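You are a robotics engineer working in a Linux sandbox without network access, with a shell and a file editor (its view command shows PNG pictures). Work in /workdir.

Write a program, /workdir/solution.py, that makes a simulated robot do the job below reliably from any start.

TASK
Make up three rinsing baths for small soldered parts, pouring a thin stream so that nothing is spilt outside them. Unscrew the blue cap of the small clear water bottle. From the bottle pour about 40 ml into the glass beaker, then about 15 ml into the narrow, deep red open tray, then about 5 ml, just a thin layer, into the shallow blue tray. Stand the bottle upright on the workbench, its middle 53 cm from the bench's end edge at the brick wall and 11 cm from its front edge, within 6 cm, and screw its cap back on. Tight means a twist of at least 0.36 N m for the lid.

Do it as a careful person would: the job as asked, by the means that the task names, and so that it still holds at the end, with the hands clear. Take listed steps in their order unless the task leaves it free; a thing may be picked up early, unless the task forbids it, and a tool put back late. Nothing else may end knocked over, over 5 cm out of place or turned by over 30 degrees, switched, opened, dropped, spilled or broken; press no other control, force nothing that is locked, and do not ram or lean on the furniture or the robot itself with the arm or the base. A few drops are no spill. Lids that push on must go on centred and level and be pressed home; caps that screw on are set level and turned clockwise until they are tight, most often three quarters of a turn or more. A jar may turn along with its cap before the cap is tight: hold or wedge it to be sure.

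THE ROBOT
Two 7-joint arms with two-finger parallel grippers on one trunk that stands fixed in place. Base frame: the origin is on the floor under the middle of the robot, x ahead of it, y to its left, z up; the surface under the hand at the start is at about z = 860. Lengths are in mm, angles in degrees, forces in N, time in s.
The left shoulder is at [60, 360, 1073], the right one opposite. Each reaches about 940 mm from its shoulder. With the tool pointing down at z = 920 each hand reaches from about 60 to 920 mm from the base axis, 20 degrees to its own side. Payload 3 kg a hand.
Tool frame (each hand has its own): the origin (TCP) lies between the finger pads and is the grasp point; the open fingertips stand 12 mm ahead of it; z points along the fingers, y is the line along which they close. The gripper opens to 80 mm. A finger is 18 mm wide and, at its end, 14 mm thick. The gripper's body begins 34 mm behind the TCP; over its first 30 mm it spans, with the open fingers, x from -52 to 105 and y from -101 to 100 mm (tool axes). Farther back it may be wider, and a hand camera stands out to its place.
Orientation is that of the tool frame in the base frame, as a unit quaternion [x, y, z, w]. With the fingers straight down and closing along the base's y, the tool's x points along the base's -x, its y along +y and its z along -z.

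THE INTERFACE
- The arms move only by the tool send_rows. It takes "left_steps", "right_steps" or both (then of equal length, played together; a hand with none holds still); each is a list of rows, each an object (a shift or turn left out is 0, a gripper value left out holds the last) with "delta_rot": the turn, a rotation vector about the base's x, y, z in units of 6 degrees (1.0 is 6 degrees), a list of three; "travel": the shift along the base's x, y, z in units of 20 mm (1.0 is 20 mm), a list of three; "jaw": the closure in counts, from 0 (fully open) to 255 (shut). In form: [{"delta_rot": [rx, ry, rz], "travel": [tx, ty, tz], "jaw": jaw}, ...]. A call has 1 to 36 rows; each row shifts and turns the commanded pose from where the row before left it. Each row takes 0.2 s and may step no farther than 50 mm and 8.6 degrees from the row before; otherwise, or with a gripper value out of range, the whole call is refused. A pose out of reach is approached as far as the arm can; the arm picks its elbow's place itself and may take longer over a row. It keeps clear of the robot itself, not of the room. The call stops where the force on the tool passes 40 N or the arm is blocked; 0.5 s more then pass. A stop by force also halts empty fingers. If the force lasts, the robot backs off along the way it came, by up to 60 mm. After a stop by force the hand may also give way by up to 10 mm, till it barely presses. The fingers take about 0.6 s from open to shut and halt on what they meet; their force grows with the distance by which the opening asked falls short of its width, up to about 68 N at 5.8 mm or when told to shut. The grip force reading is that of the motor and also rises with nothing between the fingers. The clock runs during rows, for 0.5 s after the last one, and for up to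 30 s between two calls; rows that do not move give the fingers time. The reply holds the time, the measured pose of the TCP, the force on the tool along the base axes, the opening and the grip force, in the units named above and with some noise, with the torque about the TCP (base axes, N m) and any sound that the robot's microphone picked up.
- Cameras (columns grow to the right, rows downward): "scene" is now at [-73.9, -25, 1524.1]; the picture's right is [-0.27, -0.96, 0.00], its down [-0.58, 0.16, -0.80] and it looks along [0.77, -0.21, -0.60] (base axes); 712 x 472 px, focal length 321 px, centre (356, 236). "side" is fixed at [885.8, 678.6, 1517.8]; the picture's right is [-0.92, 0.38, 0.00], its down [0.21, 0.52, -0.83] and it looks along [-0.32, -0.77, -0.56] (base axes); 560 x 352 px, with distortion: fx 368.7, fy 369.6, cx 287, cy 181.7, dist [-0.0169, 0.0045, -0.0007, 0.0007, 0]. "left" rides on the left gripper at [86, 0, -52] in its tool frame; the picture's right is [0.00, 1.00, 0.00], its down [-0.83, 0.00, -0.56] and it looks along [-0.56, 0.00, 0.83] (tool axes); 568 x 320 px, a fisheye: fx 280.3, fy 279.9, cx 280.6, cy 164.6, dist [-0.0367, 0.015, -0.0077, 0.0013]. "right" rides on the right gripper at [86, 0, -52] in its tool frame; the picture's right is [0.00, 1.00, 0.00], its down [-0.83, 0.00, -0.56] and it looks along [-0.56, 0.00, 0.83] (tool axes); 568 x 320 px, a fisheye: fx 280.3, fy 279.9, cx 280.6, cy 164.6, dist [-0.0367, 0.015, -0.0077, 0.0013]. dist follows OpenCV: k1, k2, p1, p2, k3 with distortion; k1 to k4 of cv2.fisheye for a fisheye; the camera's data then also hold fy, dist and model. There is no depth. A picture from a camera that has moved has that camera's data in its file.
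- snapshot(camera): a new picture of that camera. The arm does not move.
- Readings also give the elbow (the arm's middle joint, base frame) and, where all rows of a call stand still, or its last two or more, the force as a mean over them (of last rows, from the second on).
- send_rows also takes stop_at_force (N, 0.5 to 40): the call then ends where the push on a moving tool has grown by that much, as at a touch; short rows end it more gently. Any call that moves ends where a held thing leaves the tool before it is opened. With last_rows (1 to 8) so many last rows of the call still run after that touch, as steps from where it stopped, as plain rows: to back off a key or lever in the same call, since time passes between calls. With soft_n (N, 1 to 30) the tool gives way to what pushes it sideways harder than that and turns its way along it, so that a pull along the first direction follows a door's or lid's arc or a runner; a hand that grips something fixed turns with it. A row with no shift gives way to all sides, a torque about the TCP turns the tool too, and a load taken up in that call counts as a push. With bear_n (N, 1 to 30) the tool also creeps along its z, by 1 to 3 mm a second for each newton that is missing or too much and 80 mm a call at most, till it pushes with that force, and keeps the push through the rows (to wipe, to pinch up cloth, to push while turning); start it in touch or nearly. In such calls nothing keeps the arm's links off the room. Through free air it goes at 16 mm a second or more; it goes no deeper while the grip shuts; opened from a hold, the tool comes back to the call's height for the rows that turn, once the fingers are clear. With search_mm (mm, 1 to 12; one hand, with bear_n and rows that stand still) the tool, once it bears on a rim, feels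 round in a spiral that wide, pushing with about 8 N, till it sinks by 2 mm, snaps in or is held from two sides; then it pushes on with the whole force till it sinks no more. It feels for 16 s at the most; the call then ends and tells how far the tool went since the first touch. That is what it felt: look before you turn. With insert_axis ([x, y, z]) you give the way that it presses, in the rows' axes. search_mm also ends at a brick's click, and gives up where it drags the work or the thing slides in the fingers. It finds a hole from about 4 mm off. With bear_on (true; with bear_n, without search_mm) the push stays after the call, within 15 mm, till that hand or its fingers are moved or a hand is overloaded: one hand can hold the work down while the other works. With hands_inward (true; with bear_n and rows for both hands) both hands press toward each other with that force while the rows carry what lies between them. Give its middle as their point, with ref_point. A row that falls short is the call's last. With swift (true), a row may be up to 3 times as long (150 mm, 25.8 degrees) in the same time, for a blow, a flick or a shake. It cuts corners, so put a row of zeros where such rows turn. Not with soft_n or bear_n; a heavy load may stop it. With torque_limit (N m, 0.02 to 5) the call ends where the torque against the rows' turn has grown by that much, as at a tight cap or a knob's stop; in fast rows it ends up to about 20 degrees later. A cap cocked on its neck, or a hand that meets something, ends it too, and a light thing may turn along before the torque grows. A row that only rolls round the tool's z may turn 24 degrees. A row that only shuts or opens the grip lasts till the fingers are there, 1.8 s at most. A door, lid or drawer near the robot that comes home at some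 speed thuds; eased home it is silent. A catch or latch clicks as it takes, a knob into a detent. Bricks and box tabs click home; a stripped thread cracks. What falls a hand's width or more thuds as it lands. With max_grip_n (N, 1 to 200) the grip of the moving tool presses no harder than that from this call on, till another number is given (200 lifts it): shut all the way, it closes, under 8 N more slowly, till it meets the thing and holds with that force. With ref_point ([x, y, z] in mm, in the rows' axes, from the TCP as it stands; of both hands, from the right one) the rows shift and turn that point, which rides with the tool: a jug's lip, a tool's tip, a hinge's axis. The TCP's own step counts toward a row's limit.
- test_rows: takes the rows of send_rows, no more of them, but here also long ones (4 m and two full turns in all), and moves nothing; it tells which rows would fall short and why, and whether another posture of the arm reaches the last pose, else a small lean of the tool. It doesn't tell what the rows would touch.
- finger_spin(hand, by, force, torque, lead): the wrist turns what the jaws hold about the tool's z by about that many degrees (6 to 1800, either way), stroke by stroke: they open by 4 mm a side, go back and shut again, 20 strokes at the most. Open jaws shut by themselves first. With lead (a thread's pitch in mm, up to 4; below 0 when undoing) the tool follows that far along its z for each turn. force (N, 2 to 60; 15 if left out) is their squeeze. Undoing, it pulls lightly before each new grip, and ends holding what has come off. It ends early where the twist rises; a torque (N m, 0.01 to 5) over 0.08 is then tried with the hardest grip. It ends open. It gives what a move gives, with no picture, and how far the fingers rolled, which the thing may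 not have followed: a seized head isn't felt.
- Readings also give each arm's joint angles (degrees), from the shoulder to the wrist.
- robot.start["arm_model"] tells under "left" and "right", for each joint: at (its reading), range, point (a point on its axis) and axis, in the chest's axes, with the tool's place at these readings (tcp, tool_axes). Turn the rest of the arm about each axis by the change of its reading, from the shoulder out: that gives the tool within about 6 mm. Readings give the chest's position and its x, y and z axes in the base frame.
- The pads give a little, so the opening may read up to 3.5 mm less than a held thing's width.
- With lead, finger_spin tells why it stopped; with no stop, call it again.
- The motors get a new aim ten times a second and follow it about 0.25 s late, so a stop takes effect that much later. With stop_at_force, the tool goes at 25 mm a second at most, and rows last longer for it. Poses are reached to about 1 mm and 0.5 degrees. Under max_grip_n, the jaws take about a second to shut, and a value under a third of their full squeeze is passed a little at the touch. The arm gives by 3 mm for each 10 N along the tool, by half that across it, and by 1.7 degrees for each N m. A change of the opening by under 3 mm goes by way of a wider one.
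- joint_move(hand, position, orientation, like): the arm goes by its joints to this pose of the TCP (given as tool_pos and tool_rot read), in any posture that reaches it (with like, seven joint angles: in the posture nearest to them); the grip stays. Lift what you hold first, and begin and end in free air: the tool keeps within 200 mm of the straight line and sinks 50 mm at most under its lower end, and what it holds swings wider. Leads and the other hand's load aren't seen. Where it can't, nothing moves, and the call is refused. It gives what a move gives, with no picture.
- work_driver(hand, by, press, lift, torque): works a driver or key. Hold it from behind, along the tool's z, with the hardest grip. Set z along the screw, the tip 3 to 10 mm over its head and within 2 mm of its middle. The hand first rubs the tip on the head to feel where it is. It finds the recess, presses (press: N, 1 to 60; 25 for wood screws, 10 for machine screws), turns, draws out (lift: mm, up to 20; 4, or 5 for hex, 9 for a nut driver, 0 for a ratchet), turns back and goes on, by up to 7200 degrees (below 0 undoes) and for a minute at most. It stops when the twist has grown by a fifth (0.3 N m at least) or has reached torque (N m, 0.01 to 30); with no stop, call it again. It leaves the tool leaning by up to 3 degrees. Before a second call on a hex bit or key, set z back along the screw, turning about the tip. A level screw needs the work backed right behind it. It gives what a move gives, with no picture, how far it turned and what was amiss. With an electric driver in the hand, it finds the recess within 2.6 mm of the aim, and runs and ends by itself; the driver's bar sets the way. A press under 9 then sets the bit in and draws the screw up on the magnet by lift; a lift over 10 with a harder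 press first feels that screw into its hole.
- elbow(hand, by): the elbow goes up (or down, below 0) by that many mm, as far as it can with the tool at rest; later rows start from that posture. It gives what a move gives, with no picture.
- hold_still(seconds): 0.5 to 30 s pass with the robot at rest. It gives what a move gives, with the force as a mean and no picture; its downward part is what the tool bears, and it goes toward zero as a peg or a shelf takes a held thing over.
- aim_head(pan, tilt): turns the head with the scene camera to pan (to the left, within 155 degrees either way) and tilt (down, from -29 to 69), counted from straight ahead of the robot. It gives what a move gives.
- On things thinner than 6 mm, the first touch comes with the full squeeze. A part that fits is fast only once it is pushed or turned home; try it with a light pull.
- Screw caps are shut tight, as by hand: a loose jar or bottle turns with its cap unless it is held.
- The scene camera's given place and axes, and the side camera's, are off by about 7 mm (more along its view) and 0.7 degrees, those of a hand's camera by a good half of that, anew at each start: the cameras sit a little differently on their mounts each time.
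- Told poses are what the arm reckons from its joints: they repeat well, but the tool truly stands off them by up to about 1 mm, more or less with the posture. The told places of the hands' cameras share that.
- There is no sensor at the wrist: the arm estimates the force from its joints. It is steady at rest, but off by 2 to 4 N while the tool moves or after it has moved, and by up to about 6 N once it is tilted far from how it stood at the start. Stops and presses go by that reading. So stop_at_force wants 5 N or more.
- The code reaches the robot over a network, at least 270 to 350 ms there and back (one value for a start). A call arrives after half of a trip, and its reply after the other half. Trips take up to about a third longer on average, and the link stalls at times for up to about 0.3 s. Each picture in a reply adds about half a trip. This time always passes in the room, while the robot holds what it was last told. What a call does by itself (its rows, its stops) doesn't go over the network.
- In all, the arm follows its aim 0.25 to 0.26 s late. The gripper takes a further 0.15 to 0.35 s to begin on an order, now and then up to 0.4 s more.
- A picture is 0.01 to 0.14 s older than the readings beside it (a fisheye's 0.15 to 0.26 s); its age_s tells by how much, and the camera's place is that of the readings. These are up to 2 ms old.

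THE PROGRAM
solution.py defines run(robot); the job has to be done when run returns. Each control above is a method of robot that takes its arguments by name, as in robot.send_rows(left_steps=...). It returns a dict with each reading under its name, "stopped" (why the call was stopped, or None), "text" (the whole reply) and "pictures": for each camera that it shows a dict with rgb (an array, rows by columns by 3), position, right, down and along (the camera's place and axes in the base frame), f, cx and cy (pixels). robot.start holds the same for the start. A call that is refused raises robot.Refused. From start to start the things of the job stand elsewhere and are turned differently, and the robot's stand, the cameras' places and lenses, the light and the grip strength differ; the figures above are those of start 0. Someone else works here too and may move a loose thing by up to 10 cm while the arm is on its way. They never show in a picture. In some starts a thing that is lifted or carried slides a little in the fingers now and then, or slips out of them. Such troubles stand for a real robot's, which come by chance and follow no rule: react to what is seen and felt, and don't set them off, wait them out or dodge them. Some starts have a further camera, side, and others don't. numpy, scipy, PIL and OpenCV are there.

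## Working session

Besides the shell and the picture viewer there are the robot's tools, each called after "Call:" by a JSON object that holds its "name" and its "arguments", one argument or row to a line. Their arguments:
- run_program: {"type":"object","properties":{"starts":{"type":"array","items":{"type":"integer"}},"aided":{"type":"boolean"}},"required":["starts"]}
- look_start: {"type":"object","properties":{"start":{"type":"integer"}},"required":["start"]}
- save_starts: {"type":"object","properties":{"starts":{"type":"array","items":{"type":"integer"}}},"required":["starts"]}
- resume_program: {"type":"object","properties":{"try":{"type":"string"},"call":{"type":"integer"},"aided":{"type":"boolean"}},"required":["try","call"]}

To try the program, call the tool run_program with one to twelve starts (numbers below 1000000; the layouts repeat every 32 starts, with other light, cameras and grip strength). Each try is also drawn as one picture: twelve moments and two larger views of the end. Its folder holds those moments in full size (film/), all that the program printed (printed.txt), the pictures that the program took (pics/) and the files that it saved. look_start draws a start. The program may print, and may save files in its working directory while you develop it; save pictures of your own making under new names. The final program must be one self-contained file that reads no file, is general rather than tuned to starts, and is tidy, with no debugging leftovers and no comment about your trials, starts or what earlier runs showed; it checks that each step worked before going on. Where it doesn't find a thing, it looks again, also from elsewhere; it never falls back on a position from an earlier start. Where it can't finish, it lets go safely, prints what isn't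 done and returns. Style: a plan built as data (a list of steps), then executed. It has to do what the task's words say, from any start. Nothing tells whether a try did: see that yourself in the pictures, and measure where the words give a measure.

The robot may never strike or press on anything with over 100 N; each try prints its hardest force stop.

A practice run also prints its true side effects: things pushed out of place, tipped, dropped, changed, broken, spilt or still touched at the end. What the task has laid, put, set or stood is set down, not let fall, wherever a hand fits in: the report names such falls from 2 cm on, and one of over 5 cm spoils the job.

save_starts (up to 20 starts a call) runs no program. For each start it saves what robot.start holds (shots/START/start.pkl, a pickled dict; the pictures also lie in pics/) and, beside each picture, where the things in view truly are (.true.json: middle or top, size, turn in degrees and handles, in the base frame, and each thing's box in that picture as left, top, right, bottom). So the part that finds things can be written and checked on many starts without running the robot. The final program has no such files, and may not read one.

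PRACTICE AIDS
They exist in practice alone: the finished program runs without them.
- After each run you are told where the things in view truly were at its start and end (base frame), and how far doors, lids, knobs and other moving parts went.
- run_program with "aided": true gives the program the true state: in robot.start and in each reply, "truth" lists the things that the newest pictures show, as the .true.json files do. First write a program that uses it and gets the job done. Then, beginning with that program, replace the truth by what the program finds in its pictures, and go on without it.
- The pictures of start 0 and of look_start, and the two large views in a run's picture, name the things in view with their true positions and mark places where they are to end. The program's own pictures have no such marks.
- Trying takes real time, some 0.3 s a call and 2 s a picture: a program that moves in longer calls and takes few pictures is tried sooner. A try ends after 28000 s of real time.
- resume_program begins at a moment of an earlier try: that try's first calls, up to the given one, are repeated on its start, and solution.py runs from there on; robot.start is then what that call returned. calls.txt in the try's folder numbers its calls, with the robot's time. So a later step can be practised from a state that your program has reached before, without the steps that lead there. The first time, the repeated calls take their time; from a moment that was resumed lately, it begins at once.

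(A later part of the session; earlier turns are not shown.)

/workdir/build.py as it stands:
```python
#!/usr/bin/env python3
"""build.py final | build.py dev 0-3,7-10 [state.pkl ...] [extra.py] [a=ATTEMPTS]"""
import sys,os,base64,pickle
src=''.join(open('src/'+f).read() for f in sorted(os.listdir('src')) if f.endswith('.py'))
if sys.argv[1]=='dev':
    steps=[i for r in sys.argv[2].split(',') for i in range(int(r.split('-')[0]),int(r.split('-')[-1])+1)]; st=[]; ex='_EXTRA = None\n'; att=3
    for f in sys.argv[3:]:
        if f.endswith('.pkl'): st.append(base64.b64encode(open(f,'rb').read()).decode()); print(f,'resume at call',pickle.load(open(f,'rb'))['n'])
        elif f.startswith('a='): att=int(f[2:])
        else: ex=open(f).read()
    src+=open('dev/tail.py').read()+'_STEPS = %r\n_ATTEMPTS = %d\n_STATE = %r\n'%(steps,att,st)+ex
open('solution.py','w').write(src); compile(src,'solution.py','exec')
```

View /workdir/tmp_a.png

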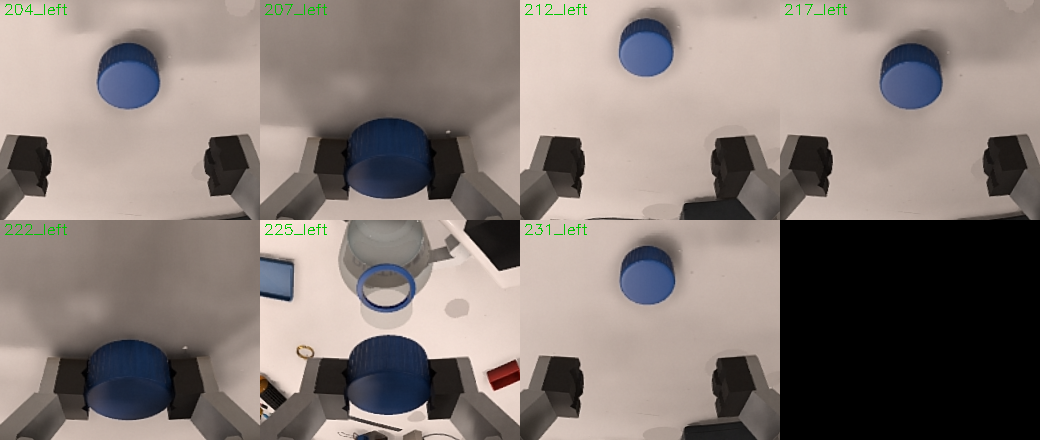

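```bash
cd /workdir && diff src_bak_040 src; python3 dev/mock.py 10-17 2 | cut -c1-260; python3 build.py final && python3 -m pyflakes solution.py 2>&1 | head; grep -n -i -E "debug|trial|start [0-9]|run [0-9]|open\(['\"]|pickle|truth" solution.py; wc -l solution.py; cp -r src src_bak_044
```

```text
diff src_bak_040/p1_core.py src/p1_core.py
284a285,289
>     def descend(self, pose):
>         """Comes straight down to a pose for a grasp."""
>         self.go(pose.raised_to(self.at.height), pose, mm=15)
>         self.settle(pose)
> 
diff src_bak_040/p2_vision.py src/p2_vision.py
233a234
>     "lying cap": Shape("blue", (CAP - 8 * UP) @ pitch(90) + 15.2 * UP, True),
235c236,237
< Sighting = namedtuple("Sighting", "xy angle doubt")
---
> FORMS = {"bottle": ("capped bottle", "open bottle"), "cap": ("cap", "lying cap")}
> Sighting = namedtuple("Sighting", "xy angle doubt form", defaults=[None])
286a289,296
> def shows_hollow(view, xy):
>     """Whether the cap there is much darker inside than on its rim, as it is with its mouth up."""
>     top = on_bench(xy, CAP[:, 2].max())
>     blue = np.log(cv2.GaussianBlur(view.rgb[..., 2], (0, 0), 1.0) + 5)
>     inside = view.sample(blue, top + np.vstack([circle(radius) for radius in range(2, 13, 2)]))
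>     return np.median(view.sample(blue, top + circle(14))) - np.percentile(inside, 20) > 0.65
> 
> 
311c321,322
<     return Sighting(fit.x[:2], wrap(fit.x[2], 180), (pixel + rough) / -patch.ray[2])
---
>     form = "upturned cap" if name == "cap" and shows_hollow(view, fit.x[:2]) else name
>     return Sighting(fit.x[:2], wrap(fit.x[2], 180), (pixel + rough) / -patch.ray[2], form)
353,359c364,369
<     found = []
<     for form in ("capped bottle", "open bottle") if name == "bottle" else (name,):
<         for patch in patches(view, SHAPES[form].colour):
<             depth, distance = bench.local(view.meet(patch.ray, SHAPES[form].points[:, 2].mean()))
<             if zone[0] <= depth <= zone[1] and zone[2] <= distance <= zone[3]:
<                 found.append(fit_shape(patch, form))
<     found = list(filter(None, found))
---
>     forms, found = FORMS.get(name, [name]), []
>     for patch in patches(view, SHAPES[forms[0]].colour):
>         depth, distance = bench.local(view.meet(patch.ray, SHAPES[forms[0]].points[:, 2].mean()))
>         if zone[0] <= depth <= zone[1] and zone[2] <= distance <= zone[3]:
>             fits = filter(None, (fit_shape(patch, form) for form in forms))
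>             found += sorted(fits, key=lambda sighting: sighting.doubt)[:1]
diff src_bak_040/p3_plan.py src/p3_plan.py
25a26,33
> def hand(opening):
>     """Points on the fingers, the gripper's body, its camera and the wrist (tool frame)."""
>     finger = shell((-10, 10), (opening // 2, opening // 2 + 22), (-34, 12))
>     return np.vstack([finger, finger * (1, -1, 1), shell((-52, 52), (-101, 101), (-110, -34)),
>                       shell((52, 105), (-25, 25), (-80, -34)),
>                       *(circle(50, z, 20) for z in range(-260, -110, 20))])
> 
> 
27,29c35
< HAND = np.vstack([shell((-10, 10), (-62, -40), (-34, 12)), shell((-10, 10), (40, 62), (-34, 12)),
<                   shell((-52, 52), (-101, 101), (-110, -34)), shell((52, 105), (-25, 25), (-80, -34)),
<                   *(circle(50, z, 20) for z in range(-260, -110, 20))])
---
> HAND, NARROW_HAND = hand(80), hand(44)
33c39
<          "bottle": (56, 56, 151, 28), "cap": (30, 30, 16, 15)}
---
>          "bottle": (56, 56, 151, 28), "cap": (30, 30, 30, 15)}
40c46
< WORK_ZONE = (15, 410, 15, 1100)
---
> WORK_ZONE = (0, 410, 15, 1160)
98a105,119
>     def tipping_swing(self, arm, holder):
>         """The poses through which the hand best swings the fallen cap, to tip it by a quarter turn.
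> 
>         The headings span half a turn only, so that one swing after another tips it the same way."""
>         cap, swings = self.things["cap"], []
>         place, along = on_bench(cap.xy, 19), 150 + wrap(cap.angle - 150, 180)
>         for turned in range(80, 221, 20):
>             start = Pose(place, along, 90) if cap.form == "lying cap" else Pose(place, turned, 122)
>             swing = [start] + start.steps_to(Pose(place, turned, 38), 20)
>             points = np.vstack([pose.carry(NARROW_HAND) for pose in swing])
>             room = min(self.room(points, "cap", holder), *map(arm.slack, swing))
>             if room > SCANT:
>                 swings.append(Choice(room - 0.2 * turned, swing))
>         return best_of(swings).pose
> 
126c147
<         """A place for the cap that is out of the way of the pouring."""
---
>         """A place for the cap that is back from the bench's edge, and out of the way of the pouring."""
129,130c150,152
<             return min(self.top_grasp(arm, "cap", xy, CAP_GRIP, holder).merit, (apart - 60) / 4)
<         return self.spot(np.array([70.0, 850.0]), (200, 320), merit)
---
>             slack = arm.slack(Pose(on_bench(xy), 0, 90))
>             return min(self.top_grasp(arm, "cap", xy, CAP_GRIP, holder).merit, (apart - 60) / 4, slack / 4)
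>         return self.spot(np.array([130.0, 850.0]), (200, 320), merit)
diff src_bak_040/p4_job.py src/p4_job.py
269,270c269,270
<     def reach_down(self, name, height, arms):
<         """Brings an open hand down round a thing's top, looking at it on the way."""
---
>     def hover(self, name, height, arms):
>         """Brings an open hand over a thing, and looks at it. Returns the arm and its pose for the grasp."""
282,285c282
<                 pose = Pose(on_bench(self.where(name), height), *pose.angles)
<                 arm.go(pose.shifted(25 * UP), pose, mm=15)
<                 arm.settle(pose)
<                 return arm
---
>                 return arm, Pose(on_bench(self.where(name), height), *pose.angles)
290c287,288
<         arm = self.reach_down("bottle", 148, self.arms)
---
>         arm, grasp = self.hover("bottle", 148, self.arms)
>         arm.descend(grasp)
380a379,393
>     def tip_cap(self):
>         """Tips a cap that has fallen over on by a quarter turn."""
>         arm, swing = self.left, self.place.tipping_swing(self.left, self.holder)
>         if swing is None:
>             raise Failed("there is no room to turn the fallen cap over")
>         arm.go(arm.at.raised_to(TRAVEL - 15), opening=44)
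>         arm.square_up()
>         arm.go(swing[0].raised_to(TRAVEL - 15), swing[0].shifted(50 * UP))
>         arm.descend(swing[0])
>         self.grip_cap()
>         arm.go(*(pose.shifted(10 * UP) for pose in swing), mm=8, degrees=6)
>         arm.lower(12)
>         arm.open(36)
>         arm.go(arm.at.shifted(50 * UP), mm=15, opening=44)
> 
382,383c395,403
<         """Returns which pixels of the left hand's picture the cap covers."""
<         arm = self.reach_down("cap", CAP_GRIP, [self.left])
---
>         """Takes the cap up, mouth down. Returns which pixels of the left hand's picture it covers."""
>         for tips_left in range(6, -1, -1):
>             arm, grasp = self.hover("cap", CAP_GRIP, [self.left])
>             if self.place.things["cap"].form == "cap":
>                 break
>             if not tips_left:
>                 raise Failed("the cap does not come to lie mouth down")
>             self.tip_cap()
>         arm.descend(grasp)
644c664
< ATTEMPTS = 5
---
> ATTEMPTS = 8
10 194 calls 416s cpu 3 {'beaker': 39.7, 'red tray': 15.1, 'blue tray': 4.9} goal 0 screw 300 ['19 slid bottle', '54 moved blue tray', '60 lost bottle', '103 moved beaker']  ['Could not pour 40 ml into the beaker: the bottle is not between the fingers.', 'Done
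11 241 calls 510s cpu 4 {'beaker': 39.2, 'red tray': 14.5, 'blue tray': 5.4} goal 0 screw 300 ['40 moved blue tray', '64 moved beaker', '100 slid bottle', '133 slid bottle']  ['Done.']
12 254 calls 529s cpu 4 {'beaker': 38.6, 'red tray': 15.2, 'blue tray': 4.9} goal 19 screw 300 ['11 moved bottle', '78 moved beaker', '151 lost bottle', '180 slid bottle'] {'right hits bottle': (0, 11)} ['Could not pour 5 ml into the blue tray: the bottle is n
13 208 calls 399s cpu 3 {'beaker': 40.4, 'red tray': 14.4} goal 0 screw 0 ['40 moved blue tray', '91 moved blue tray', '91 slid bottle', '113 slid bottle']  ['Could not pour 5 ml into the blue tray: no arm can pour into the blue tray.', 'Could not pour 5 ml in
14 239 calls 525s cpu 4 {'beaker': 39.0, 'red tray': 14.9, 'blue tray': 4.3} goal 9 screw 300 ['11 moved bottle', '99 slid bottle', '132 lost bottle'] {'left hits bottle': (0, 132)} ['Could not pour 15 ml into the red tray: the bottle is not between the finger
15 224 calls 474s cpu 3 {'beaker': 39.7, 'red tray': 14.3, 'blue tray': 4.7} goal 19 screw 300 ['19 slid bottle', '116 moved blue tray', '121 moved blue tray', '127 slid bottle']  ['Done.']
16 264 calls 569s cpu 4 {'beaker': 39.7, 'red tray': 15.5, 'blue tray': 4.5} goal 0 screw 300 ['113 slid bottle', '127 moved bottle', '145 slid bottle']  ['Done.']
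17 225 calls 476s cpu 3 {'beaker': 41.1, 'red tray': 15.4, 'blue tray': 4.9} goal 0 screw 300 ['19 slid bottle', '60 slid bottle', '100 moved beaker', '114 moved beaker']  ['Done.']
python3.13: No module named pyflakes
1753 solution.py
```

```bash
cd /workdir && sed -i 's/"""Tips a cap that has fallen over on by a quarter turn."""/"""Tips the fallen cap onward by a quarter turn."""/' src/p4_job.py && python3 build.py final && cp solution.py final_044.py && tail -5 solution.py
```

```text
        if not free or failures[index] == ATTEMPTS:
            print("Not done: " + "; ".join(rest.words for rest in PLAN[index:]) + ".")
            return
        index -= step.back
    print("Done.")
```

Call:
{"name": "run_program", "arguments": {
  "starts": [90,91,92,93,94,97,98,99,100,102,103,104]
}}

```text
start 90: the program ran to its end; ended at 436 s after 189 calls; force stops 0; side effects: none; picture: runs/044_start90/film.png
truly, at the start (base frame, mm): water bottle middle [662.0, -104.0, 934.0], turned -106.0 degrees; lab beaker middle [738.0, -264.0, 907.0], turned 30.0 degrees; small red tray middle [646.0, 171.0, 870.0], turned 171.0 degrees; blue load tray middle [765.0, 116.0, 864.0], turned 143.0 degrees; workbench right end top [730.0, -170.0, 860.0], turned -90.0 degrees; lid middle [662.0, -104.0, 1003.0], turned -106.0 degrees; vice jaw middle [494.0, -370.0, 930.0], slid to 0.0 (shut 0.0, open 80.0); vice screw bar middle [420.0, -370.0, 906.0], turned to 0.0 degrees (shut 0.0, open 200.0); parts scale tare button middle [829.0, -265.0, 879.0], slid to -0.0 (shut 0.0, open 2.0)
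truly, at the end (base frame, mm): water bottle middle [648.0, 31.0, 934.0], turned -98.0 degrees; lab beaker middle [738.0, -264.0, 907.0], turned 30.0 degrees; small red tray middle [646.0, 171.0, 870.0], turned 171.0 degrees; blue load tray middle [765.0, 116.0, 864.0], turned 143.0 degrees; workbench right end top [730.0, -170.0, 860.0], turned -90.0 degrees; vice jaw middle [494.0, -370.0, 930.0], slid to 0.0 (shut 0.0, open 80.0); vice screw bar middle [420.0, -370.0, 906.0], turned to 0.0 degrees (shut 0.0, open 200.0)
truly, parts that move: vice jaw slides from 0 (shut) to 80 (open) mm: 0 at the start, 0 to 0 on the way, 0 at the end; vice screw bar turns from 0 (shut) to 200 (open) degrees: 0 at the start, 0 to 0 on the way, 0 at the end; parts scale tare button slides from 0 (shut) to 2 (open) mm: -0 at the start, -0 to -0 on the way, -0 at the end; crane boom turns from 0 (shut) to 360 (open) degrees: -0 at the start, -0 to -0 on the way, -0 at the end; test button slides from 0 (shut) to 3 (open) mm: -0 at the start, -0 to -0 on the way, -0 at the end; hook down button slides from 0 (shut) to 3 (open) mm: -0 at the start, -0 to -0 on the way, -0 at the end
42.2 ml are in the beaker.
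14.8 ml are in the red tray.
4.9 ml are in the blue tray.
Done.

start 91: the program ran to its end; ended at 470 s after 202 calls; force stops 0; side effects: none; picture: runs/044_start91/film.png
truly, at the start (base frame, mm): water bottle middle [797.0, 35.0, 934.0], turned 118.0 degrees; lab beaker middle [685.0, -125.0, 907.0], turned 102.0 degrees; small red tray middle [779.0, 316.0, 870.0], turned -129.0 degrees; blue load tray middle [796.0, 156.0, 864.0], turned 33.0 degrees; workbench right end top [780.0, -120.0, 860.0], turned -90.0 degrees; vice jaw middle [545.0, -320.0, 930.0], slid to 0.0 (shut 0.0, open 80.0); lid middle [797.0, 35.0, 1003.0], turned 118.0 degrees; vice screw bar middle [470.0, -320.0, 906.0], turned to 0.0 degrees (shut 0.0, open 200.0)
truly, at the end (base frame, mm): water bottle middle [696.0, 84.0, 934.0], turned 114.0 degrees; lab beaker middle [685.0, -125.0, 907.0], turned 102.0 degrees; small red tray middle [779.0, 316.0, 870.0], turned -129.0 degrees; blue load tray middle [796.0, 156.0, 864.0], turned 33.0 degrees; workbench right end top [780.0, -120.0, 860.0], turned -90.0 degrees; vice jaw middle [545.0, -320.0, 930.0], slid to 0.0 (shut 0.0, open 80.0); vice screw bar middle [470.0, -320.0, 906.0], turned to 0.0 degrees (shut 0.0, open 200.0)
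truly, parts that move: vice jaw slides from 0 (shut) to 80 (open) mm: 0 at the start, 0 to 0 on the way, 0 at the end; vice screw bar turns from 0 (shut) to 200 (open) degrees: 0 at the start, 0 to 0 on the way, 0 at the end; crane boom turns from 0 (shut) to 360 (open) degrees: -0 at the start, -0 to -0 on the way, -0 at the end; parts scale tare button slides from 0 (shut) to 2 (open) mm: -0 at the start, -0 to -0 on the way, -0 at the end; test button slides from 0 (shut) to 3 (open) mm: -0 at the start, -0 to -0 on the way, -0 at the end; hook down button slides from 0 (shut) to 3 (open) mm: -0 at the start, -0 to -0 on the way, -0 at the end; hook up button slides from 0 (shut) to 3 (open) mm: -0 at the start, -0 to -0 on the way, -0 at the end; crane hook turns from -100 (shut) to 100 (open) degrees: -0 at the start, -0 to -0 on the way, -0 at the end
40.9 ml are in the beaker.
14.3 ml are in the red tray.
4.3 ml are in the blue tray.
Done.

start 92: the program ran to its end; ended at 446 s after 202 calls; force stops 0; side effects: none; picture: runs/044_start92/film.png
truly, at the start (base frame, mm): water bottle middle [663.0, 94.0, 934.0], turned 159.0 degrees; lab beaker middle [628.0, -181.0, 907.0], turned -38.0 degrees; small red tray middle [709.0, 439.0, 870.0], turned 180.0 degrees; blue load tray middle [743.0, 77.0, 864.0], turned -100.0 degrees; workbench right end top [730.0, -120.0, 860.0], turned -90.0 degrees; lid middle [663.0, 94.0, 1003.0], turned 159.0 degrees; vice jaw middle [495.0, -320.0, 930.0], slid to 0.0 (shut 0.0, open 80.0); vice screw bar middle [420.0, -320.0, 906.0], turned to 0.0 degrees (shut 0.0, open 200.0)
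truly, at the end (base frame, mm): water bottle middle [650.0, 78.0, 934.0], turned 158.0 degrees; lab beaker middle [628.0, -181.0, 907.0], turned -38.0 degrees; small red tray middle [709.0, 439.0, 870.0], turned 180.0 degrees; blue load tray middle [743.0, 77.0, 864.0], turned -100.0 degrees; workbench right end top [730.0, -120.0, 860.0], turned -90.0 degrees; vice jaw middle [495.0, -320.0, 930.0], slid to 0.0 (shut 0.0, open 80.0); vice screw bar middle [420.0, -320.0, 906.0], turned to 0.0 degrees (shut 0.0, open 200.0)
truly, parts that move: vice jaw slides from 0 (shut) to 80 (open) mm: 0 at the start, 0 to 0 on the way, 0 at the end; vice screw bar turns from 0 (shut) to 200 (open) degrees: 0 at the start, 0 to 0 on the way, 0 at the end; crane boom turns from 0 (shut) to 360 (open) degrees: -0 at the start, -0 to -0 on the way, -0 at the end; parts scale tare button slides from 0 (shut) to 2 (open) mm: -0 at the start, -0 to -0 on the way, -0 at the end; test button slides from 0 (shut) to 3 (open) mm: -0 at the start, -0 to -0 on the way, -0 at the end; crane hook turns from -100 (shut) to 100 (open) degrees: -0 at the start, -0 to -0 on the way, -0 at the end; hoist line turns from -80 (shut) to 80 (open) degrees: -0 at the start, -0 to -0 on the way, -0 at the end; hoist line slides from -15 (shut) to 24 (open) mm: 0 at the start, 0 to 0 on the way, 0 at the end
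39.2 ml are in the beaker.
15.7 ml are in the red tray.
4.6 ml are in the blue tray.
Done.

start 93: the program ran to its end; ended at 575 s after 277 calls; force stops 0; side effects: none; picture: runs/044_start93/film.png
truly, at the start (base frame, mm): water bottle middle [712.0, -278.0, 934.0], turned -120.0 degrees; lab beaker middle [818.0, -162.0, 907.0], turned -40.0 degrees; small red tray middle [724.0, 119.0, 870.0], turned -47.0 degrees; blue load tray middle [860.0, -36.0, 864.0], turned 43.0 degrees; workbench right end top [830.0, -220.0, 860.0], turned -90.0 degrees; lid middle [712.0, -278.0, 1003.0], turned -120.0 degrees; vice jaw middle [594.0, -420.0, 930.0], slid to 0.0 (shut 0.0, open 80.0); vice screw bar middle [520.0, -420.0, 906.0], turned to 0.0 degrees (shut 0.0, open 200.0)
truly, at the end (base frame, mm): water bottle middle [716.0, 1.0, 934.0], turned -57.0 degrees; lab beaker middle [818.0, -162.0, 907.0], turned -40.0 degrees; small red tray middle [724.0, 119.0, 870.0], turned -47.0 degrees; blue load tray middle [860.0, -36.0, 864.0], turned 43.0 degrees; workbench right end top [830.0, -220.0, 860.0], turned -90.0 degrees; vice screw bar middle [520.0, -420.0, 906.0], turned to 0.0 degrees (shut 0.0, open 200.0); vice jaw middle [594.0, -420.0, 930.0], slid to 0.0 (shut 0.0, open 80.0)
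truly, parts that move: vice jaw slides from 0 (shut) to 80 (open) mm: 0 at the start, 0 to 0 on the way, 0 at the end; vice screw bar turns from 0 (shut) to 200 (open) degrees: 0 at the start, 0 to 0 on the way, 0 at the end; crane boom turns from 0 (shut) to 360 (open) degrees: -0 at the start, -0 to -0 on the way, -0 at the end; parts scale tare button slides from 0 (shut) to 2 (open) mm: -0 at the start, -0 to -0 on the way, -0 at the end; test button slides from 0 (shut) to 3 (open) mm: -0 at the start, -0 to -0 on the way, -0 at the end; crane hook turns from -100 (shut) to 100 (open) degrees: -0 at the start, -0 to -0 on the way, -0 at the end; hook down button slides from 0 (shut) to 3 (open) mm: -0 at the start, -0 to -0 on the way, -0 at the end
39.5 ml are in the beaker.
14.6 ml are in the red tray.
6.1 ml are in the blue tray.
Done.

start 94: the program ran to its end; ended at 651 s after 308 calls; force stops 0; side effects: none; picture: runs/044_start94/film.png
truly, at the start (base frame, mm): water bottle middle [695.0, -93.0, 934.0], turned -101.0 degrees; lab beaker middle [721.0, -211.0, 907.0], turned -122.0 degrees; small red tray middle [629.0, 146.0, 870.0], turned 87.0 degrees; blue load tray middle [753.0, 7.0, 864.0], turned 47.0 degrees; workbench right end top [730.0, -170.0, 860.0], turned -90.0 degrees; vice jaw middle [494.0, -370.0, 930.0], slid to 0.0 (shut 0.0, open 80.0); lid middle [695.0, -93.0, 1003.0], turned -101.0 degrees; vice screw bar middle [420.0, -370.0, 906.0], turned to 0.0 degrees (shut 0.0, open 200.0)
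truly, at the end (base frame, mm): water bottle middle [621.0, 43.0, 934.0], turned -97.0 degrees; lab beaker middle [721.0, -211.0, 907.0], turned -122.0 degrees; small red tray middle [629.0, 146.0, 870.0], turned 87.0 degrees; blue load tray middle [753.0, 7.0, 864.0], turned 47.0 degrees; workbench right end top [730.0, -170.0, 860.0], turned -90.0 degrees; vice jaw middle [494.0, -370.0, 930.0], slid to 0.0 (shut 0.0, open 80.0); vice screw bar middle [420.0, -370.0, 906.0], turned to 0.0 degrees (shut 0.0, open 200.0)
truly, parts that move: vice jaw slides from 0 (shut) to 80 (open) mm: 0 at the start, 0 to 0 on the way, 0 at the end; vice screw bar turns from 0 (shut) to 200 (open) degrees: 0 at the start, 0 to 0 on the way, 0 at the end; crane boom turns from 0 (shut) to 360 (open) degrees: -0 at the start, -0 to -0 on the way, -0 at the end; parts scale tare button slides from 0 (shut) to 2 (open) mm: -0 at the start, -0 to -0 on the way, -0 at the end; test button slides from 0 (shut) to 3 (open) mm: -0 at the start, -0 to -0 on the way, -0 at the end; hook down button slides from 0 (shut) to 3 (open) mm: -0 at the start, -0 to -0 on the way, -0 at the end; slewing gear turns from 0 (shut) to 360 (open) degrees: -0 at the start, -0 to -0 on the way, -0 at the end; hook up button slides from 0 (shut) to 3 (open) mm: -0 at the start, -0 to -0 on the way, -0 at the end
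39.2 ml are in the beaker.
14.5 ml are in the red tray.
6.0 ml are in the blue tray.
Done.

start 97: the program ran to its end; ended at 869 s after 421 calls; force stops 0; side effects: none; picture: runs/044_start97/film.png
truly, at the start (base frame, mm): water bottle middle [752.0, -8.0, 934.0], turned -142.0 degrees; lab beaker middle [765.0, -139.0, 907.0], turned 60.0 degrees; small red tray middle [839.0, 395.0, 870.0], turned -115.0 degrees; blue load tray middle [754.0, 121.0, 864.0], turned 80.0 degrees; workbench right end top [830.0, -170.0, 860.0], turned -90.0 degrees; lid middle [752.0, -8.0, 1003.0], turned -142.0 degrees; vice jaw middle [594.0, -370.0, 930.0], slid to 0.0 (shut 0.0, open 80.0); vice screw bar middle [520.0, -370.0, 906.0], turned to 0.0 degrees (shut 0.0, open 200.0)
truly, at the end (base frame, mm): water bottle middle [730.0, 32.0, 934.0], turned -131.0 degrees; lab beaker middle [765.0, -139.0, 907.0], turned 60.0 degrees; small red tray middle [839.0, 395.0, 870.0], turned -115.0 degrees; blue load tray middle [754.0, 121.0, 864.0], turned 80.0 degrees; workbench right end top [830.0, -170.0, 860.0], turned -90.0 degrees; vice screw bar middle [520.0, -370.0, 906.0], turned to 0.0 degrees (shut 0.0, open 200.0); vice jaw middle [594.0, -370.0, 930.0], slid to 0.0 (shut 0.0, open 80.0)
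truly, parts that move: vice jaw slides from 0 (shut) to 80 (open) mm: 0 at the start, 0 to 0 on the way, 0 at the end; vice screw bar turns from 0 (shut) to 200 (open) degrees: 0 at the start, 0 to 0 on the way, 0 at the end; crane boom turns from 0 (shut) to 360 (open) degrees: -0 at the start, -0 to -0 on the way, -0 at the end; parts scale tare button slides from 0 (shut) to 2 (open) mm: -0 at the start, -0 to -0 on the way, -0 at the end; test button slides from 0 (shut) to 3 (open) mm: -0 at the start, -0 to -0 on the way, -0 at the end; crane hook turns from -100 (shut) to 100 (open) degrees: -0 at the start, -0 to -0 on the way, -0 at the end; hook down button slides from 0 (shut) to 3 (open) mm: -0 at the start, -0 to -0 on the way, -0 at the end; hook up button slides from 0 (shut) to 3 (open) mm: -0 at the start, -0 to -0 on the way, -0 at the end
40.9 ml are in the beaker.
15.0 ml are in the red tray.
4.7 ml are in the blue tray.
Done.

start 98: the program ran to its end; ended at 473 s after 214 calls; force stops 0; side effects: none; picture: runs/044_start98/film.png
truly, at the start (base frame, mm): water bottle middle [755.0, -125.0, 934.0], turned -86.0 degrees; lab beaker middle [767.0, -256.0, 907.0], turned -63.0 degrees; small red tray middle [781.0, 270.0, 870.0], turned -71.0 degrees; blue load tray middle [824.0, 60.0, 864.0], turned 52.0 degrees; workbench right end top [830.0, -220.0, 860.0], turned -90.0 degrees; vice jaw middle [595.0, -420.0, 930.0], slid to 0.0 (shut 0.0, open 80.0); vice screw bar middle [520.0, -420.0, 906.0], turned to 0.0 degrees (shut 0.0, open 200.0); lid middle [755.0, -125.0, 1003.0], turned -86.0 degrees
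truly, at the end (base frame, mm): water bottle middle [719.0, 0.0, 934.0], turned -77.0 degrees; lab beaker middle [767.0, -256.0, 907.0], turned -63.0 degrees; small red tray middle [781.0, 270.0, 870.0], turned -71.0 degrees; blue load tray middle [824.0, 60.0, 864.0], turned 52.0 degrees; workbench right end top [830.0, -220.0, 860.0], turned -90.0 degrees; vice screw bar middle [520.0, -420.0, 906.0], turned to 0.0 degrees (shut 0.0, open 200.0); vice jaw middle [595.0, -420.0, 930.0], slid to 0.0 (shut 0.0, open 80.0)
truly, parts that move: vice jaw slides from 0 (shut) to 80 (open) mm: 0 at the start, 0 to 0 on the way, 0 at the end; vice screw bar turns from 0 (shut) to 200 (open) degrees: 0 at the start, 0 to 0 on the way, 0 at the end; crane boom turns from 0 (shut) to 360 (open) degrees: -0 at the start, -0 to -0 on the way, -0 at the end; parts scale tare button slides from 0 (shut) to 2 (open) mm: -0 at the start, -0 to -0 on the way, -0 at the end; test button slides from 0 (shut) to 3 (open) mm: -0 at the start, -0 to -0 on the way, -0 at the end; hook down button slides from 0 (shut) to 3 (open) mm: -0 at the start, -0 to -0 on the way, -0 at the end; hook up button slides from 0 (shut) to 3 (open) mm: -0 at the start, -0 to -0 on the way, -0 at the end; swing right button slides from 0 (shut) to 3 (open) mm: -0 at the start, -0 to -0 on the way, -0 at the end
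40.3 ml are in the beaker.
14.1 ml are in the red tray.
4.6 ml are in the blue tray.
Done.

start 99: the program ran to its end; ended at 422 s after 191 calls; force stops 0; side effects: none; picture: runs/044_start99/film.png
truly, at the start (base frame, mm): water bottle middle [693.0, 36.0, 934.0], turned -134.0 degrees; lab beaker middle [808.0, -392.0, 907.0], turned 124.0 degrees; small red tray middle [661.0, 302.0, 870.0], turned -177.0 degrees; blue load tray middle [801.0, 58.0, 864.0], turned 53.0 degrees; workbench right end top [780.0, -170.0, 860.0], turned -90.0 degrees; lid middle [693.0, 36.0, 1003.0], turned -134.0 degrees; vice jaw middle [544.0, -370.0, 930.0], slid to 0.0 (shut 0.0, open 80.0); vice screw bar middle [470.0, -370.0, 906.0], turned to 0.0 degrees (shut 0.0, open 200.0)
truly, at the end (base frame, mm): water bottle middle [697.0, 33.0, 934.0], turned -134.0 degrees; lab beaker middle [808.0, -392.0, 907.0], turned 124.0 degrees; small red tray middle [661.0, 302.0, 870.0], turned -177.0 degrees; blue load tray middle [801.0, 58.0, 864.0], turned 53.0 degrees; workbench right end top [780.0, -170.0, 860.0], turned -90.0 degrees; vice jaw middle [544.0, -370.0, 930.0], slid to 0.0 (shut 0.0, open 80.0); vice screw bar middle [470.0, -370.0, 906.0], turned to 0.0 degrees (shut 0.0, open 200.0)
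truly, parts that move: vice jaw slides from 0 (shut) to 80 (open) mm: 0 at the start, 0 to 0 on the way, 0 at the end; vice screw bar turns from 0 (shut) to 200 (open) degrees: 0 at the start, 0 to 0 on the way, 0 at the end; crane boom turns from 0 (shut) to 360 (open) degrees: -0 at the start, -0 to -0 on the way, -0 at the end; parts scale tare button slides from 0 (shut) to 2 (open) mm: -0 at the start, -0 to -0 on the way, -0 at the end; test button slides from 0 (shut) to 3 (open) mm: -0 at the start, -0 to -0 on the way, -0 at the end; hook down button slides from 0 (shut) to 3 (open) mm: -0 at the start, -0 to -0 on the way, -0 at the end; hook up button slides from 0 (shut) to 3 (open) mm: -0 at the start, -0 to -0 on the way, -0 at the end; speed dial turns from -60 (shut) to 60 (open) degrees: -0 at the start, -0 to -0 on the way, -0 at the end
39.9 ml are in the beaker.
14.1 ml are in the red tray.
4.4 ml are in the blue tray.
Done.

start 100: the program ran to its end; ended at 421 s after 193 calls; force stops 0; side effects: none; picture: runs/044_start100/film.png
truly, at the start (base frame, mm): water bottle middle [727.0, 132.0, 934.0], turned 63.0 degrees; lab beaker middle [857.0, -310.0, 907.0], turned 11.0 degrees; small red tray middle [804.0, 416.0, 870.0], turned -50.0 degrees; blue load tray middle [855.0, 28.0, 864.0], turned -94.0 degrees; workbench right end top [830.0, -120.0, 860.0], turned -90.0 degrees; lid middle [727.0, 132.0, 1003.0], turned 63.0 degrees; vice jaw middle [595.0, -320.0, 930.0], slid to 0.0 (shut 0.0, open 80.0); vice screw bar middle [520.0, -320.0, 906.0], turned to 0.0 degrees (shut 0.0, open 200.0)
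truly, at the end (base frame, mm): water bottle middle [751.0, 81.0, 934.0], turned 57.0 degrees; lab beaker middle [857.0, -310.0, 907.0], turned 11.0 degrees; small red tray middle [804.0, 416.0, 870.0], turned -50.0 degrees; blue load tray middle [855.0, 28.0, 864.0], turned -94.0 degrees; workbench right end top [830.0, -120.0, 860.0], turned -90.0 degrees; vice screw bar middle [520.0, -320.0, 906.0], turned to 0.0 degrees (shut 0.0, open 200.0); vice jaw middle [595.0, -320.0, 930.0], slid to 0.0 (shut 0.0, open 80.0)
truly, parts that move: vice jaw slides from 0 (shut) to 80 (open) mm: 0 at the start, 0 to 0 on the way, 0 at the end; vice screw bar turns from 0 (shut) to 200 (open) degrees: 0 at the start, 0 to 0 on the way, 0 at the end; crane boom turns from 0 (shut) to 360 (open) degrees: -0 at the start, -0 to -0 on the way, -0 at the end; parts scale tare button slides from 0 (shut) to 2 (open) mm: -0 at the start, -0 to -0 on the way, -0 at the end; test button slides from 0 (shut) to 3 (open) mm: -0 at the start, -0 to -0 on the way, -0 at the end; hook down button slides from 0 (shut) to 3 (open) mm: -0 at the start, -0 to -0 on the way, -0 at the end; hook up button slides from 0 (shut) to 3 (open) mm: -0 at the start, -0 to -0 on the way, -0 at the end; swing right button slides from 0 (shut) to 3 (open) mm: -0 at the start, -0 to -0 on the way, -0 at the end
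39.8 ml are in the beaker.
14.1 ml are in the red tray.
4.7 ml are in the blue tray.
Done.

start 102: the program ran to its end; ended at 609 s after 276 calls; force stops 0; side effects: none; picture: runs/044_start102/film.png
truly, at the start (base frame, mm): water bottle middle [748.0, -1.0, 934.0], turned 144.0 degrees; lab beaker middle [777.0, -210.0, 907.0], turned 21.0 degrees; small red tray middle [764.0, 340.0, 870.0], turned -106.0 degrees; blue load tray middle [855.0, -8.0, 864.0], turned -58.0 degrees; workbench right end top [830.0, -170.0, 860.0], turned -90.0 degrees; vice jaw middle [594.0, -370.0, 930.0], slid to 0.0 (shut 0.0, open 80.0); vice screw bar middle [520.0, -370.0, 906.0], turned to 0.0 degrees (shut 0.0, open 200.0); lid middle [748.0, -1.0, 1003.0], turned 144.0 degrees
truly, at the end (base frame, mm): water bottle middle [732.0, 37.0, 934.0], turned 138.0 degrees; lab beaker middle [777.0, -210.0, 907.0], turned 21.0 degrees; small red tray middle [764.0, 340.0, 870.0], turned -106.0 degrees; blue load tray middle [855.0, -8.0, 864.0], turned -58.0 degrees; workbench right end top [830.0, -170.0, 860.0], turned -90.0 degrees; vice screw bar middle [520.0, -370.0, 906.0], turned to 0.0 degrees (shut 0.0, open 200.0); vice jaw middle [594.0, -370.0, 930.0], slid to 0.0 (shut 0.0, open 80.0)
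truly, parts that move: vice jaw slides from 0 (shut) to 80 (open) mm: 0 at the start, 0 to 0 on the way, 0 at the end; vice screw bar turns from 0 (shut) to 200 (open) degrees: 0 at the start, 0 to 0 on the way, 0 at the end; crane boom turns from 0 (shut) to 360 (open) degrees: -0 at the start, -0 to -0 on the way, -0 at the end; parts scale tare button slides from 0 (shut) to 2 (open) mm: -0 at the start, -0 to -0 on the way, -0 at the end; test button slides from 0 (shut) to 3 (open) mm: -0 at the start, -0 to -0 on the way, -0 at the end; hook down button slides from 0 (shut) to 3 (open) mm: -0 at the start, -0 to -0 on the way, -0 at the end; hook up button slides from 0 (shut) to 3 (open) mm: -0 at the start, -0 to -0 on the way, -0 at the end; swing right button slides from 0 (shut) to 3 (open) mm: -0 at the start, -0 to -0 on the way, -0 at the end
39.8 ml are in the beaker.
15.9 ml are in the red tray.
4.5 ml are in the blue tray.
Done.

start 103: the program ran to its end; ended at 359 s after 154 calls; force stops 0; side effects: none; picture: runs/044_start103/film.png
truly, at the start (base frame, mm): water bottle middle [674.0, -77.0, 934.0], turned 164.0 degrees; lab beaker middle [736.0, -354.0, 907.0], turned -12.0 degrees; small red tray middle [744.0, 152.0, 870.0], turned -136.0 degrees; blue load tray middle [736.0, 58.0, 864.0], turned -6.0 degrees; workbench right end top [780.0, -220.0, 860.0], turned -90.0 degrees; lid middle [674.0, -77.0, 1003.0], turned 164.0 degrees; vice jaw middle [544.0, -420.0, 930.0], slid to 0.0 (shut 0.0, open 80.0); vice screw bar middle [470.0, -420.0, 906.0], turned to 0.0 degrees (shut 0.0, open 200.0)
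truly, at the end (base frame, mm): water bottle middle [700.0, -20.0, 934.0], turned 163.0 degrees; lab beaker middle [736.0, -354.0, 907.0], turned -12.0 degrees; small red tray middle [744.0, 152.0, 870.0], turned -136.0 degrees; blue load tray middle [736.0, 58.0, 864.0], turned -6.0 degrees; workbench right end top [780.0, -220.0, 860.0], turned -90.0 degrees; vice jaw middle [544.0, -420.0, 930.0], slid to 0.0 (shut 0.0, open 80.0); vice screw bar middle [470.0, -420.0, 906.0], turned to 0.0 degrees (shut 0.0, open 200.0)
truly, parts that move: vice jaw slides from 0 (shut) to 80 (open) mm: 0 at the start, 0 to 0 on the way, 0 at the end; vice screw bar turns from 0 (shut) to 200 (open) degrees: 0 at the start, 0 to 0 on the way, 0 at the end; crane boom turns from 0 (shut) to 360 (open) degrees: -0 at the start, -0 to -0 on the way, -0 at the end; parts scale tare button slides from 0 (shut) to 2 (open) mm: -0 at the start, -0 to -0 on the way, -0 at the end; test button slides from 0 (shut) to 3 (open) mm: -0 at the start, -0 to -0 on the way, -0 at the end; hook down button slides from 0 (shut) to 3 (open) mm: -0 at the start, -0 to -0 on the way, -0 at the end; hook up button slides from 0 (shut) to 3 (open) mm: -0 at the start, -0 to -0 on the way, -0 at the end; crane hook turns from -100 (shut) to 100 (open) degrees: -0 at the start, -0 to -0 on the way, -0 at the end
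40.8 ml are in the beaker.
14.9 ml are in the red tray.
5.1 ml are in the blue tray.
Done.

start 104: the program ran to its end; ended at 468 s after 215 calls; force stops 0; side effects: none; picture: runs/044_start104/film.png
truly, at the start (base frame, mm): water bottle middle [665.0, -23.0, 934.0], turned -157.0 degrees; lab beaker middle [764.0, -397.0, 907.0], turned -169.0 degrees; small red tray middle [678.0, 187.0, 870.0], turned 104.0 degrees; blue load tray middle [753.0, -96.0, 864.0], turned 135.0 degrees; workbench right end top [730.0, -170.0, 860.0], turned -90.0 degrees; lid middle [665.0, -23.0, 1003.0], turned -157.0 degrees; vice jaw middle [494.0, -370.0, 930.0], slid to 0.0 (shut 0.0, open 80.0); vice screw bar middle [420.0, -370.0, 906.0], turned to 0.0 degrees (shut 0.0, open 200.0)
truly, at the end (base frame, mm): water bottle middle [649.0, 31.0, 934.0], turned -163.0 degrees; lab beaker middle [764.0, -397.0, 907.0], turned -169.0 degrees; small red tray middle [678.0, 187.0, 870.0], turned 104.0 degrees; blue load tray middle [753.0, -96.0, 864.0], turned 135.0 degrees; workbench right end top [730.0, -170.0, 860.0], turned -90.0 degrees; vice jaw middle [494.0, -370.0, 930.0], slid to 0.0 (shut 0.0, open 80.0); vice screw bar middle [420.0, -370.0, 906.0], turned to 0.0 degrees (shut 0.0, open 200.0)
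truly, parts that move: vice jaw slides from 0 (shut) to 80 (open) mm: 0 at the start, 0 to 0 on the way, 0 at the end; vice screw bar turns from 0 (shut) to 200 (open) degrees: 0 at the start, 0 to 0 on the way, 0 at the end; crane boom turns from 0 (shut) to 360 (open) degrees: -0 at the start, -0 to -0 on the way, -0 at the end; parts scale tare button slides from 0 (shut) to 2 (open) mm: -0 at the start, -0 to -0 on the way, -0 at the end; test button slides from 0 (shut) to 3 (open) mm: -0 at the start, -0 to -0 on the way, -0 at the end; hook down button slides from 0 (shut) to 3 (open) mm: -0 at the start, -0 to -0 on the way, -0 at the end; crane hook turns from -100 (shut) to 100 (open) degrees: -0 at the start, -0 to -0 on the way, -0 at the end; hoist line slides from -44 (shut) to 69 (open) mm: 0 at the start, 0 to 0 on the way, 0 at the end
38.6 ml are in the beaker.
14.8 ml are in the red tray.
4.7 ml are in the blue tray.
Done.
```

```bash
cd /workdir; ls runs/044_start97 runs/044_start97/film; head -c 1500 runs/044_start97/calls.txt; python3 - <<'EOF'
import cv2,glob,numpy as np
ims=[]
for s in (90,91,92,93,94,97,98,99,100,102,103,104):
    im=cv2.imread(f'/workdir/runs/044_start{s}/film.png'); print(s,im.shape)
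EOF
```

```text
runs/044_start97:
calls.txt
film
film.png
pics
printed.txt
solution.py

runs/044_start97/film:
00_0s.png
01_44s.png
02_67s.png
03_109s.png
04_154s.png
05_217s.png
06_271s.png
07_380s.png
08_530s.png
09_691s.png
10_769s.png
11_869s.png
1 2.4 s send_rows
2 2.8 s snapshot
3 5.7 s send_rows
4 6.2 s snapshot
5 10.7 s send_rows
6 13.4 s send_rows
7 13.8 s snapshot
8 16.5 s send_rows
9 16.8 s snapshot
10 26.5 s send_rows
11 26.9 s snapshot
12 29.3 s send_rows
13 29.7 s snapshot
14 32.6 s send_rows
15 33.0 s snapshot
16 34.3 s send_rows
17 35.4 s send_rows
18 38.0 s send_rows
19 38.3 s snapshot
20 42.1 s send_rows
21 43.7 s send_rows
22 44.1 s snapshot
23 46.7 s send_rows
24 48.9 s send_rows
25 49.4 s snapshot
26 54.0 s send_rows
27 56.1 s send_rows
28 57.8 s send_rows
29 60.3 s send_rows
30 63.2 s send_rows
31 64.9 s send_rows
32 67.3 s send_rows
33 70.4 s send_rows
34 72.1 s send_rows
35 74.6 s send_rows
36 77.7 s send_rows
37 79.4 s send_rows
38 81.8 s send_rows
39 83.9 s send_rows
40 85.8 s send_rows
41 89.5 s send_rows
42 92.3 s send_rows
43 94.6 s send_rows
44 95.0 s snapshot
45 99.8 s send_rows
46 100.1 s snapshot
47 102.2 s send_rows
48 104.4 s send_rows
49 104.8 s snapshot
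50 108.6 s send_rows
51 111.2 s send_rows
52 112.8 s hold_still
53 113.2 s snapshot
54 116.1 s send_rows
55 116.5 s snapshot
56 119.1 s send_rows
57 121.4 s send_rows
58 122.8 s send_rows
59 124.3 s send_rows
60 124.7 s snapshot
61 127.9 s send_rows
62 129.1 s send_rows
63 129.5 s snapshot
64 131.9 s send_rows
65 132.4 s snapshot
66 135.2 s send_rows
67 135.6 s snapshot
68 136.9 s send_rows
69 137.9 s send_rows
70 141.6 s send_rows
71 141.9 s snapshot
72 145.7 s send_rows
73 148.3 s send_rows
74 149.9 s hold_still
75 150.3 s snapshot
7690 (1000, 1280, 3)
91 (1000, 1280, 3)
92 (1000, 1280, 3)
93 (1000, 1280, 3)
94 (1000, 1280, 3)
97 (1000, 1280, 3)
98 (1000, 1280, 3)
99 (1000, 1280, 3)
100 (1000, 1280, 3)
102 (1000, 1280, 3)
103 (1000, 1280, 3)
104 (1000, 1280, 3)
```

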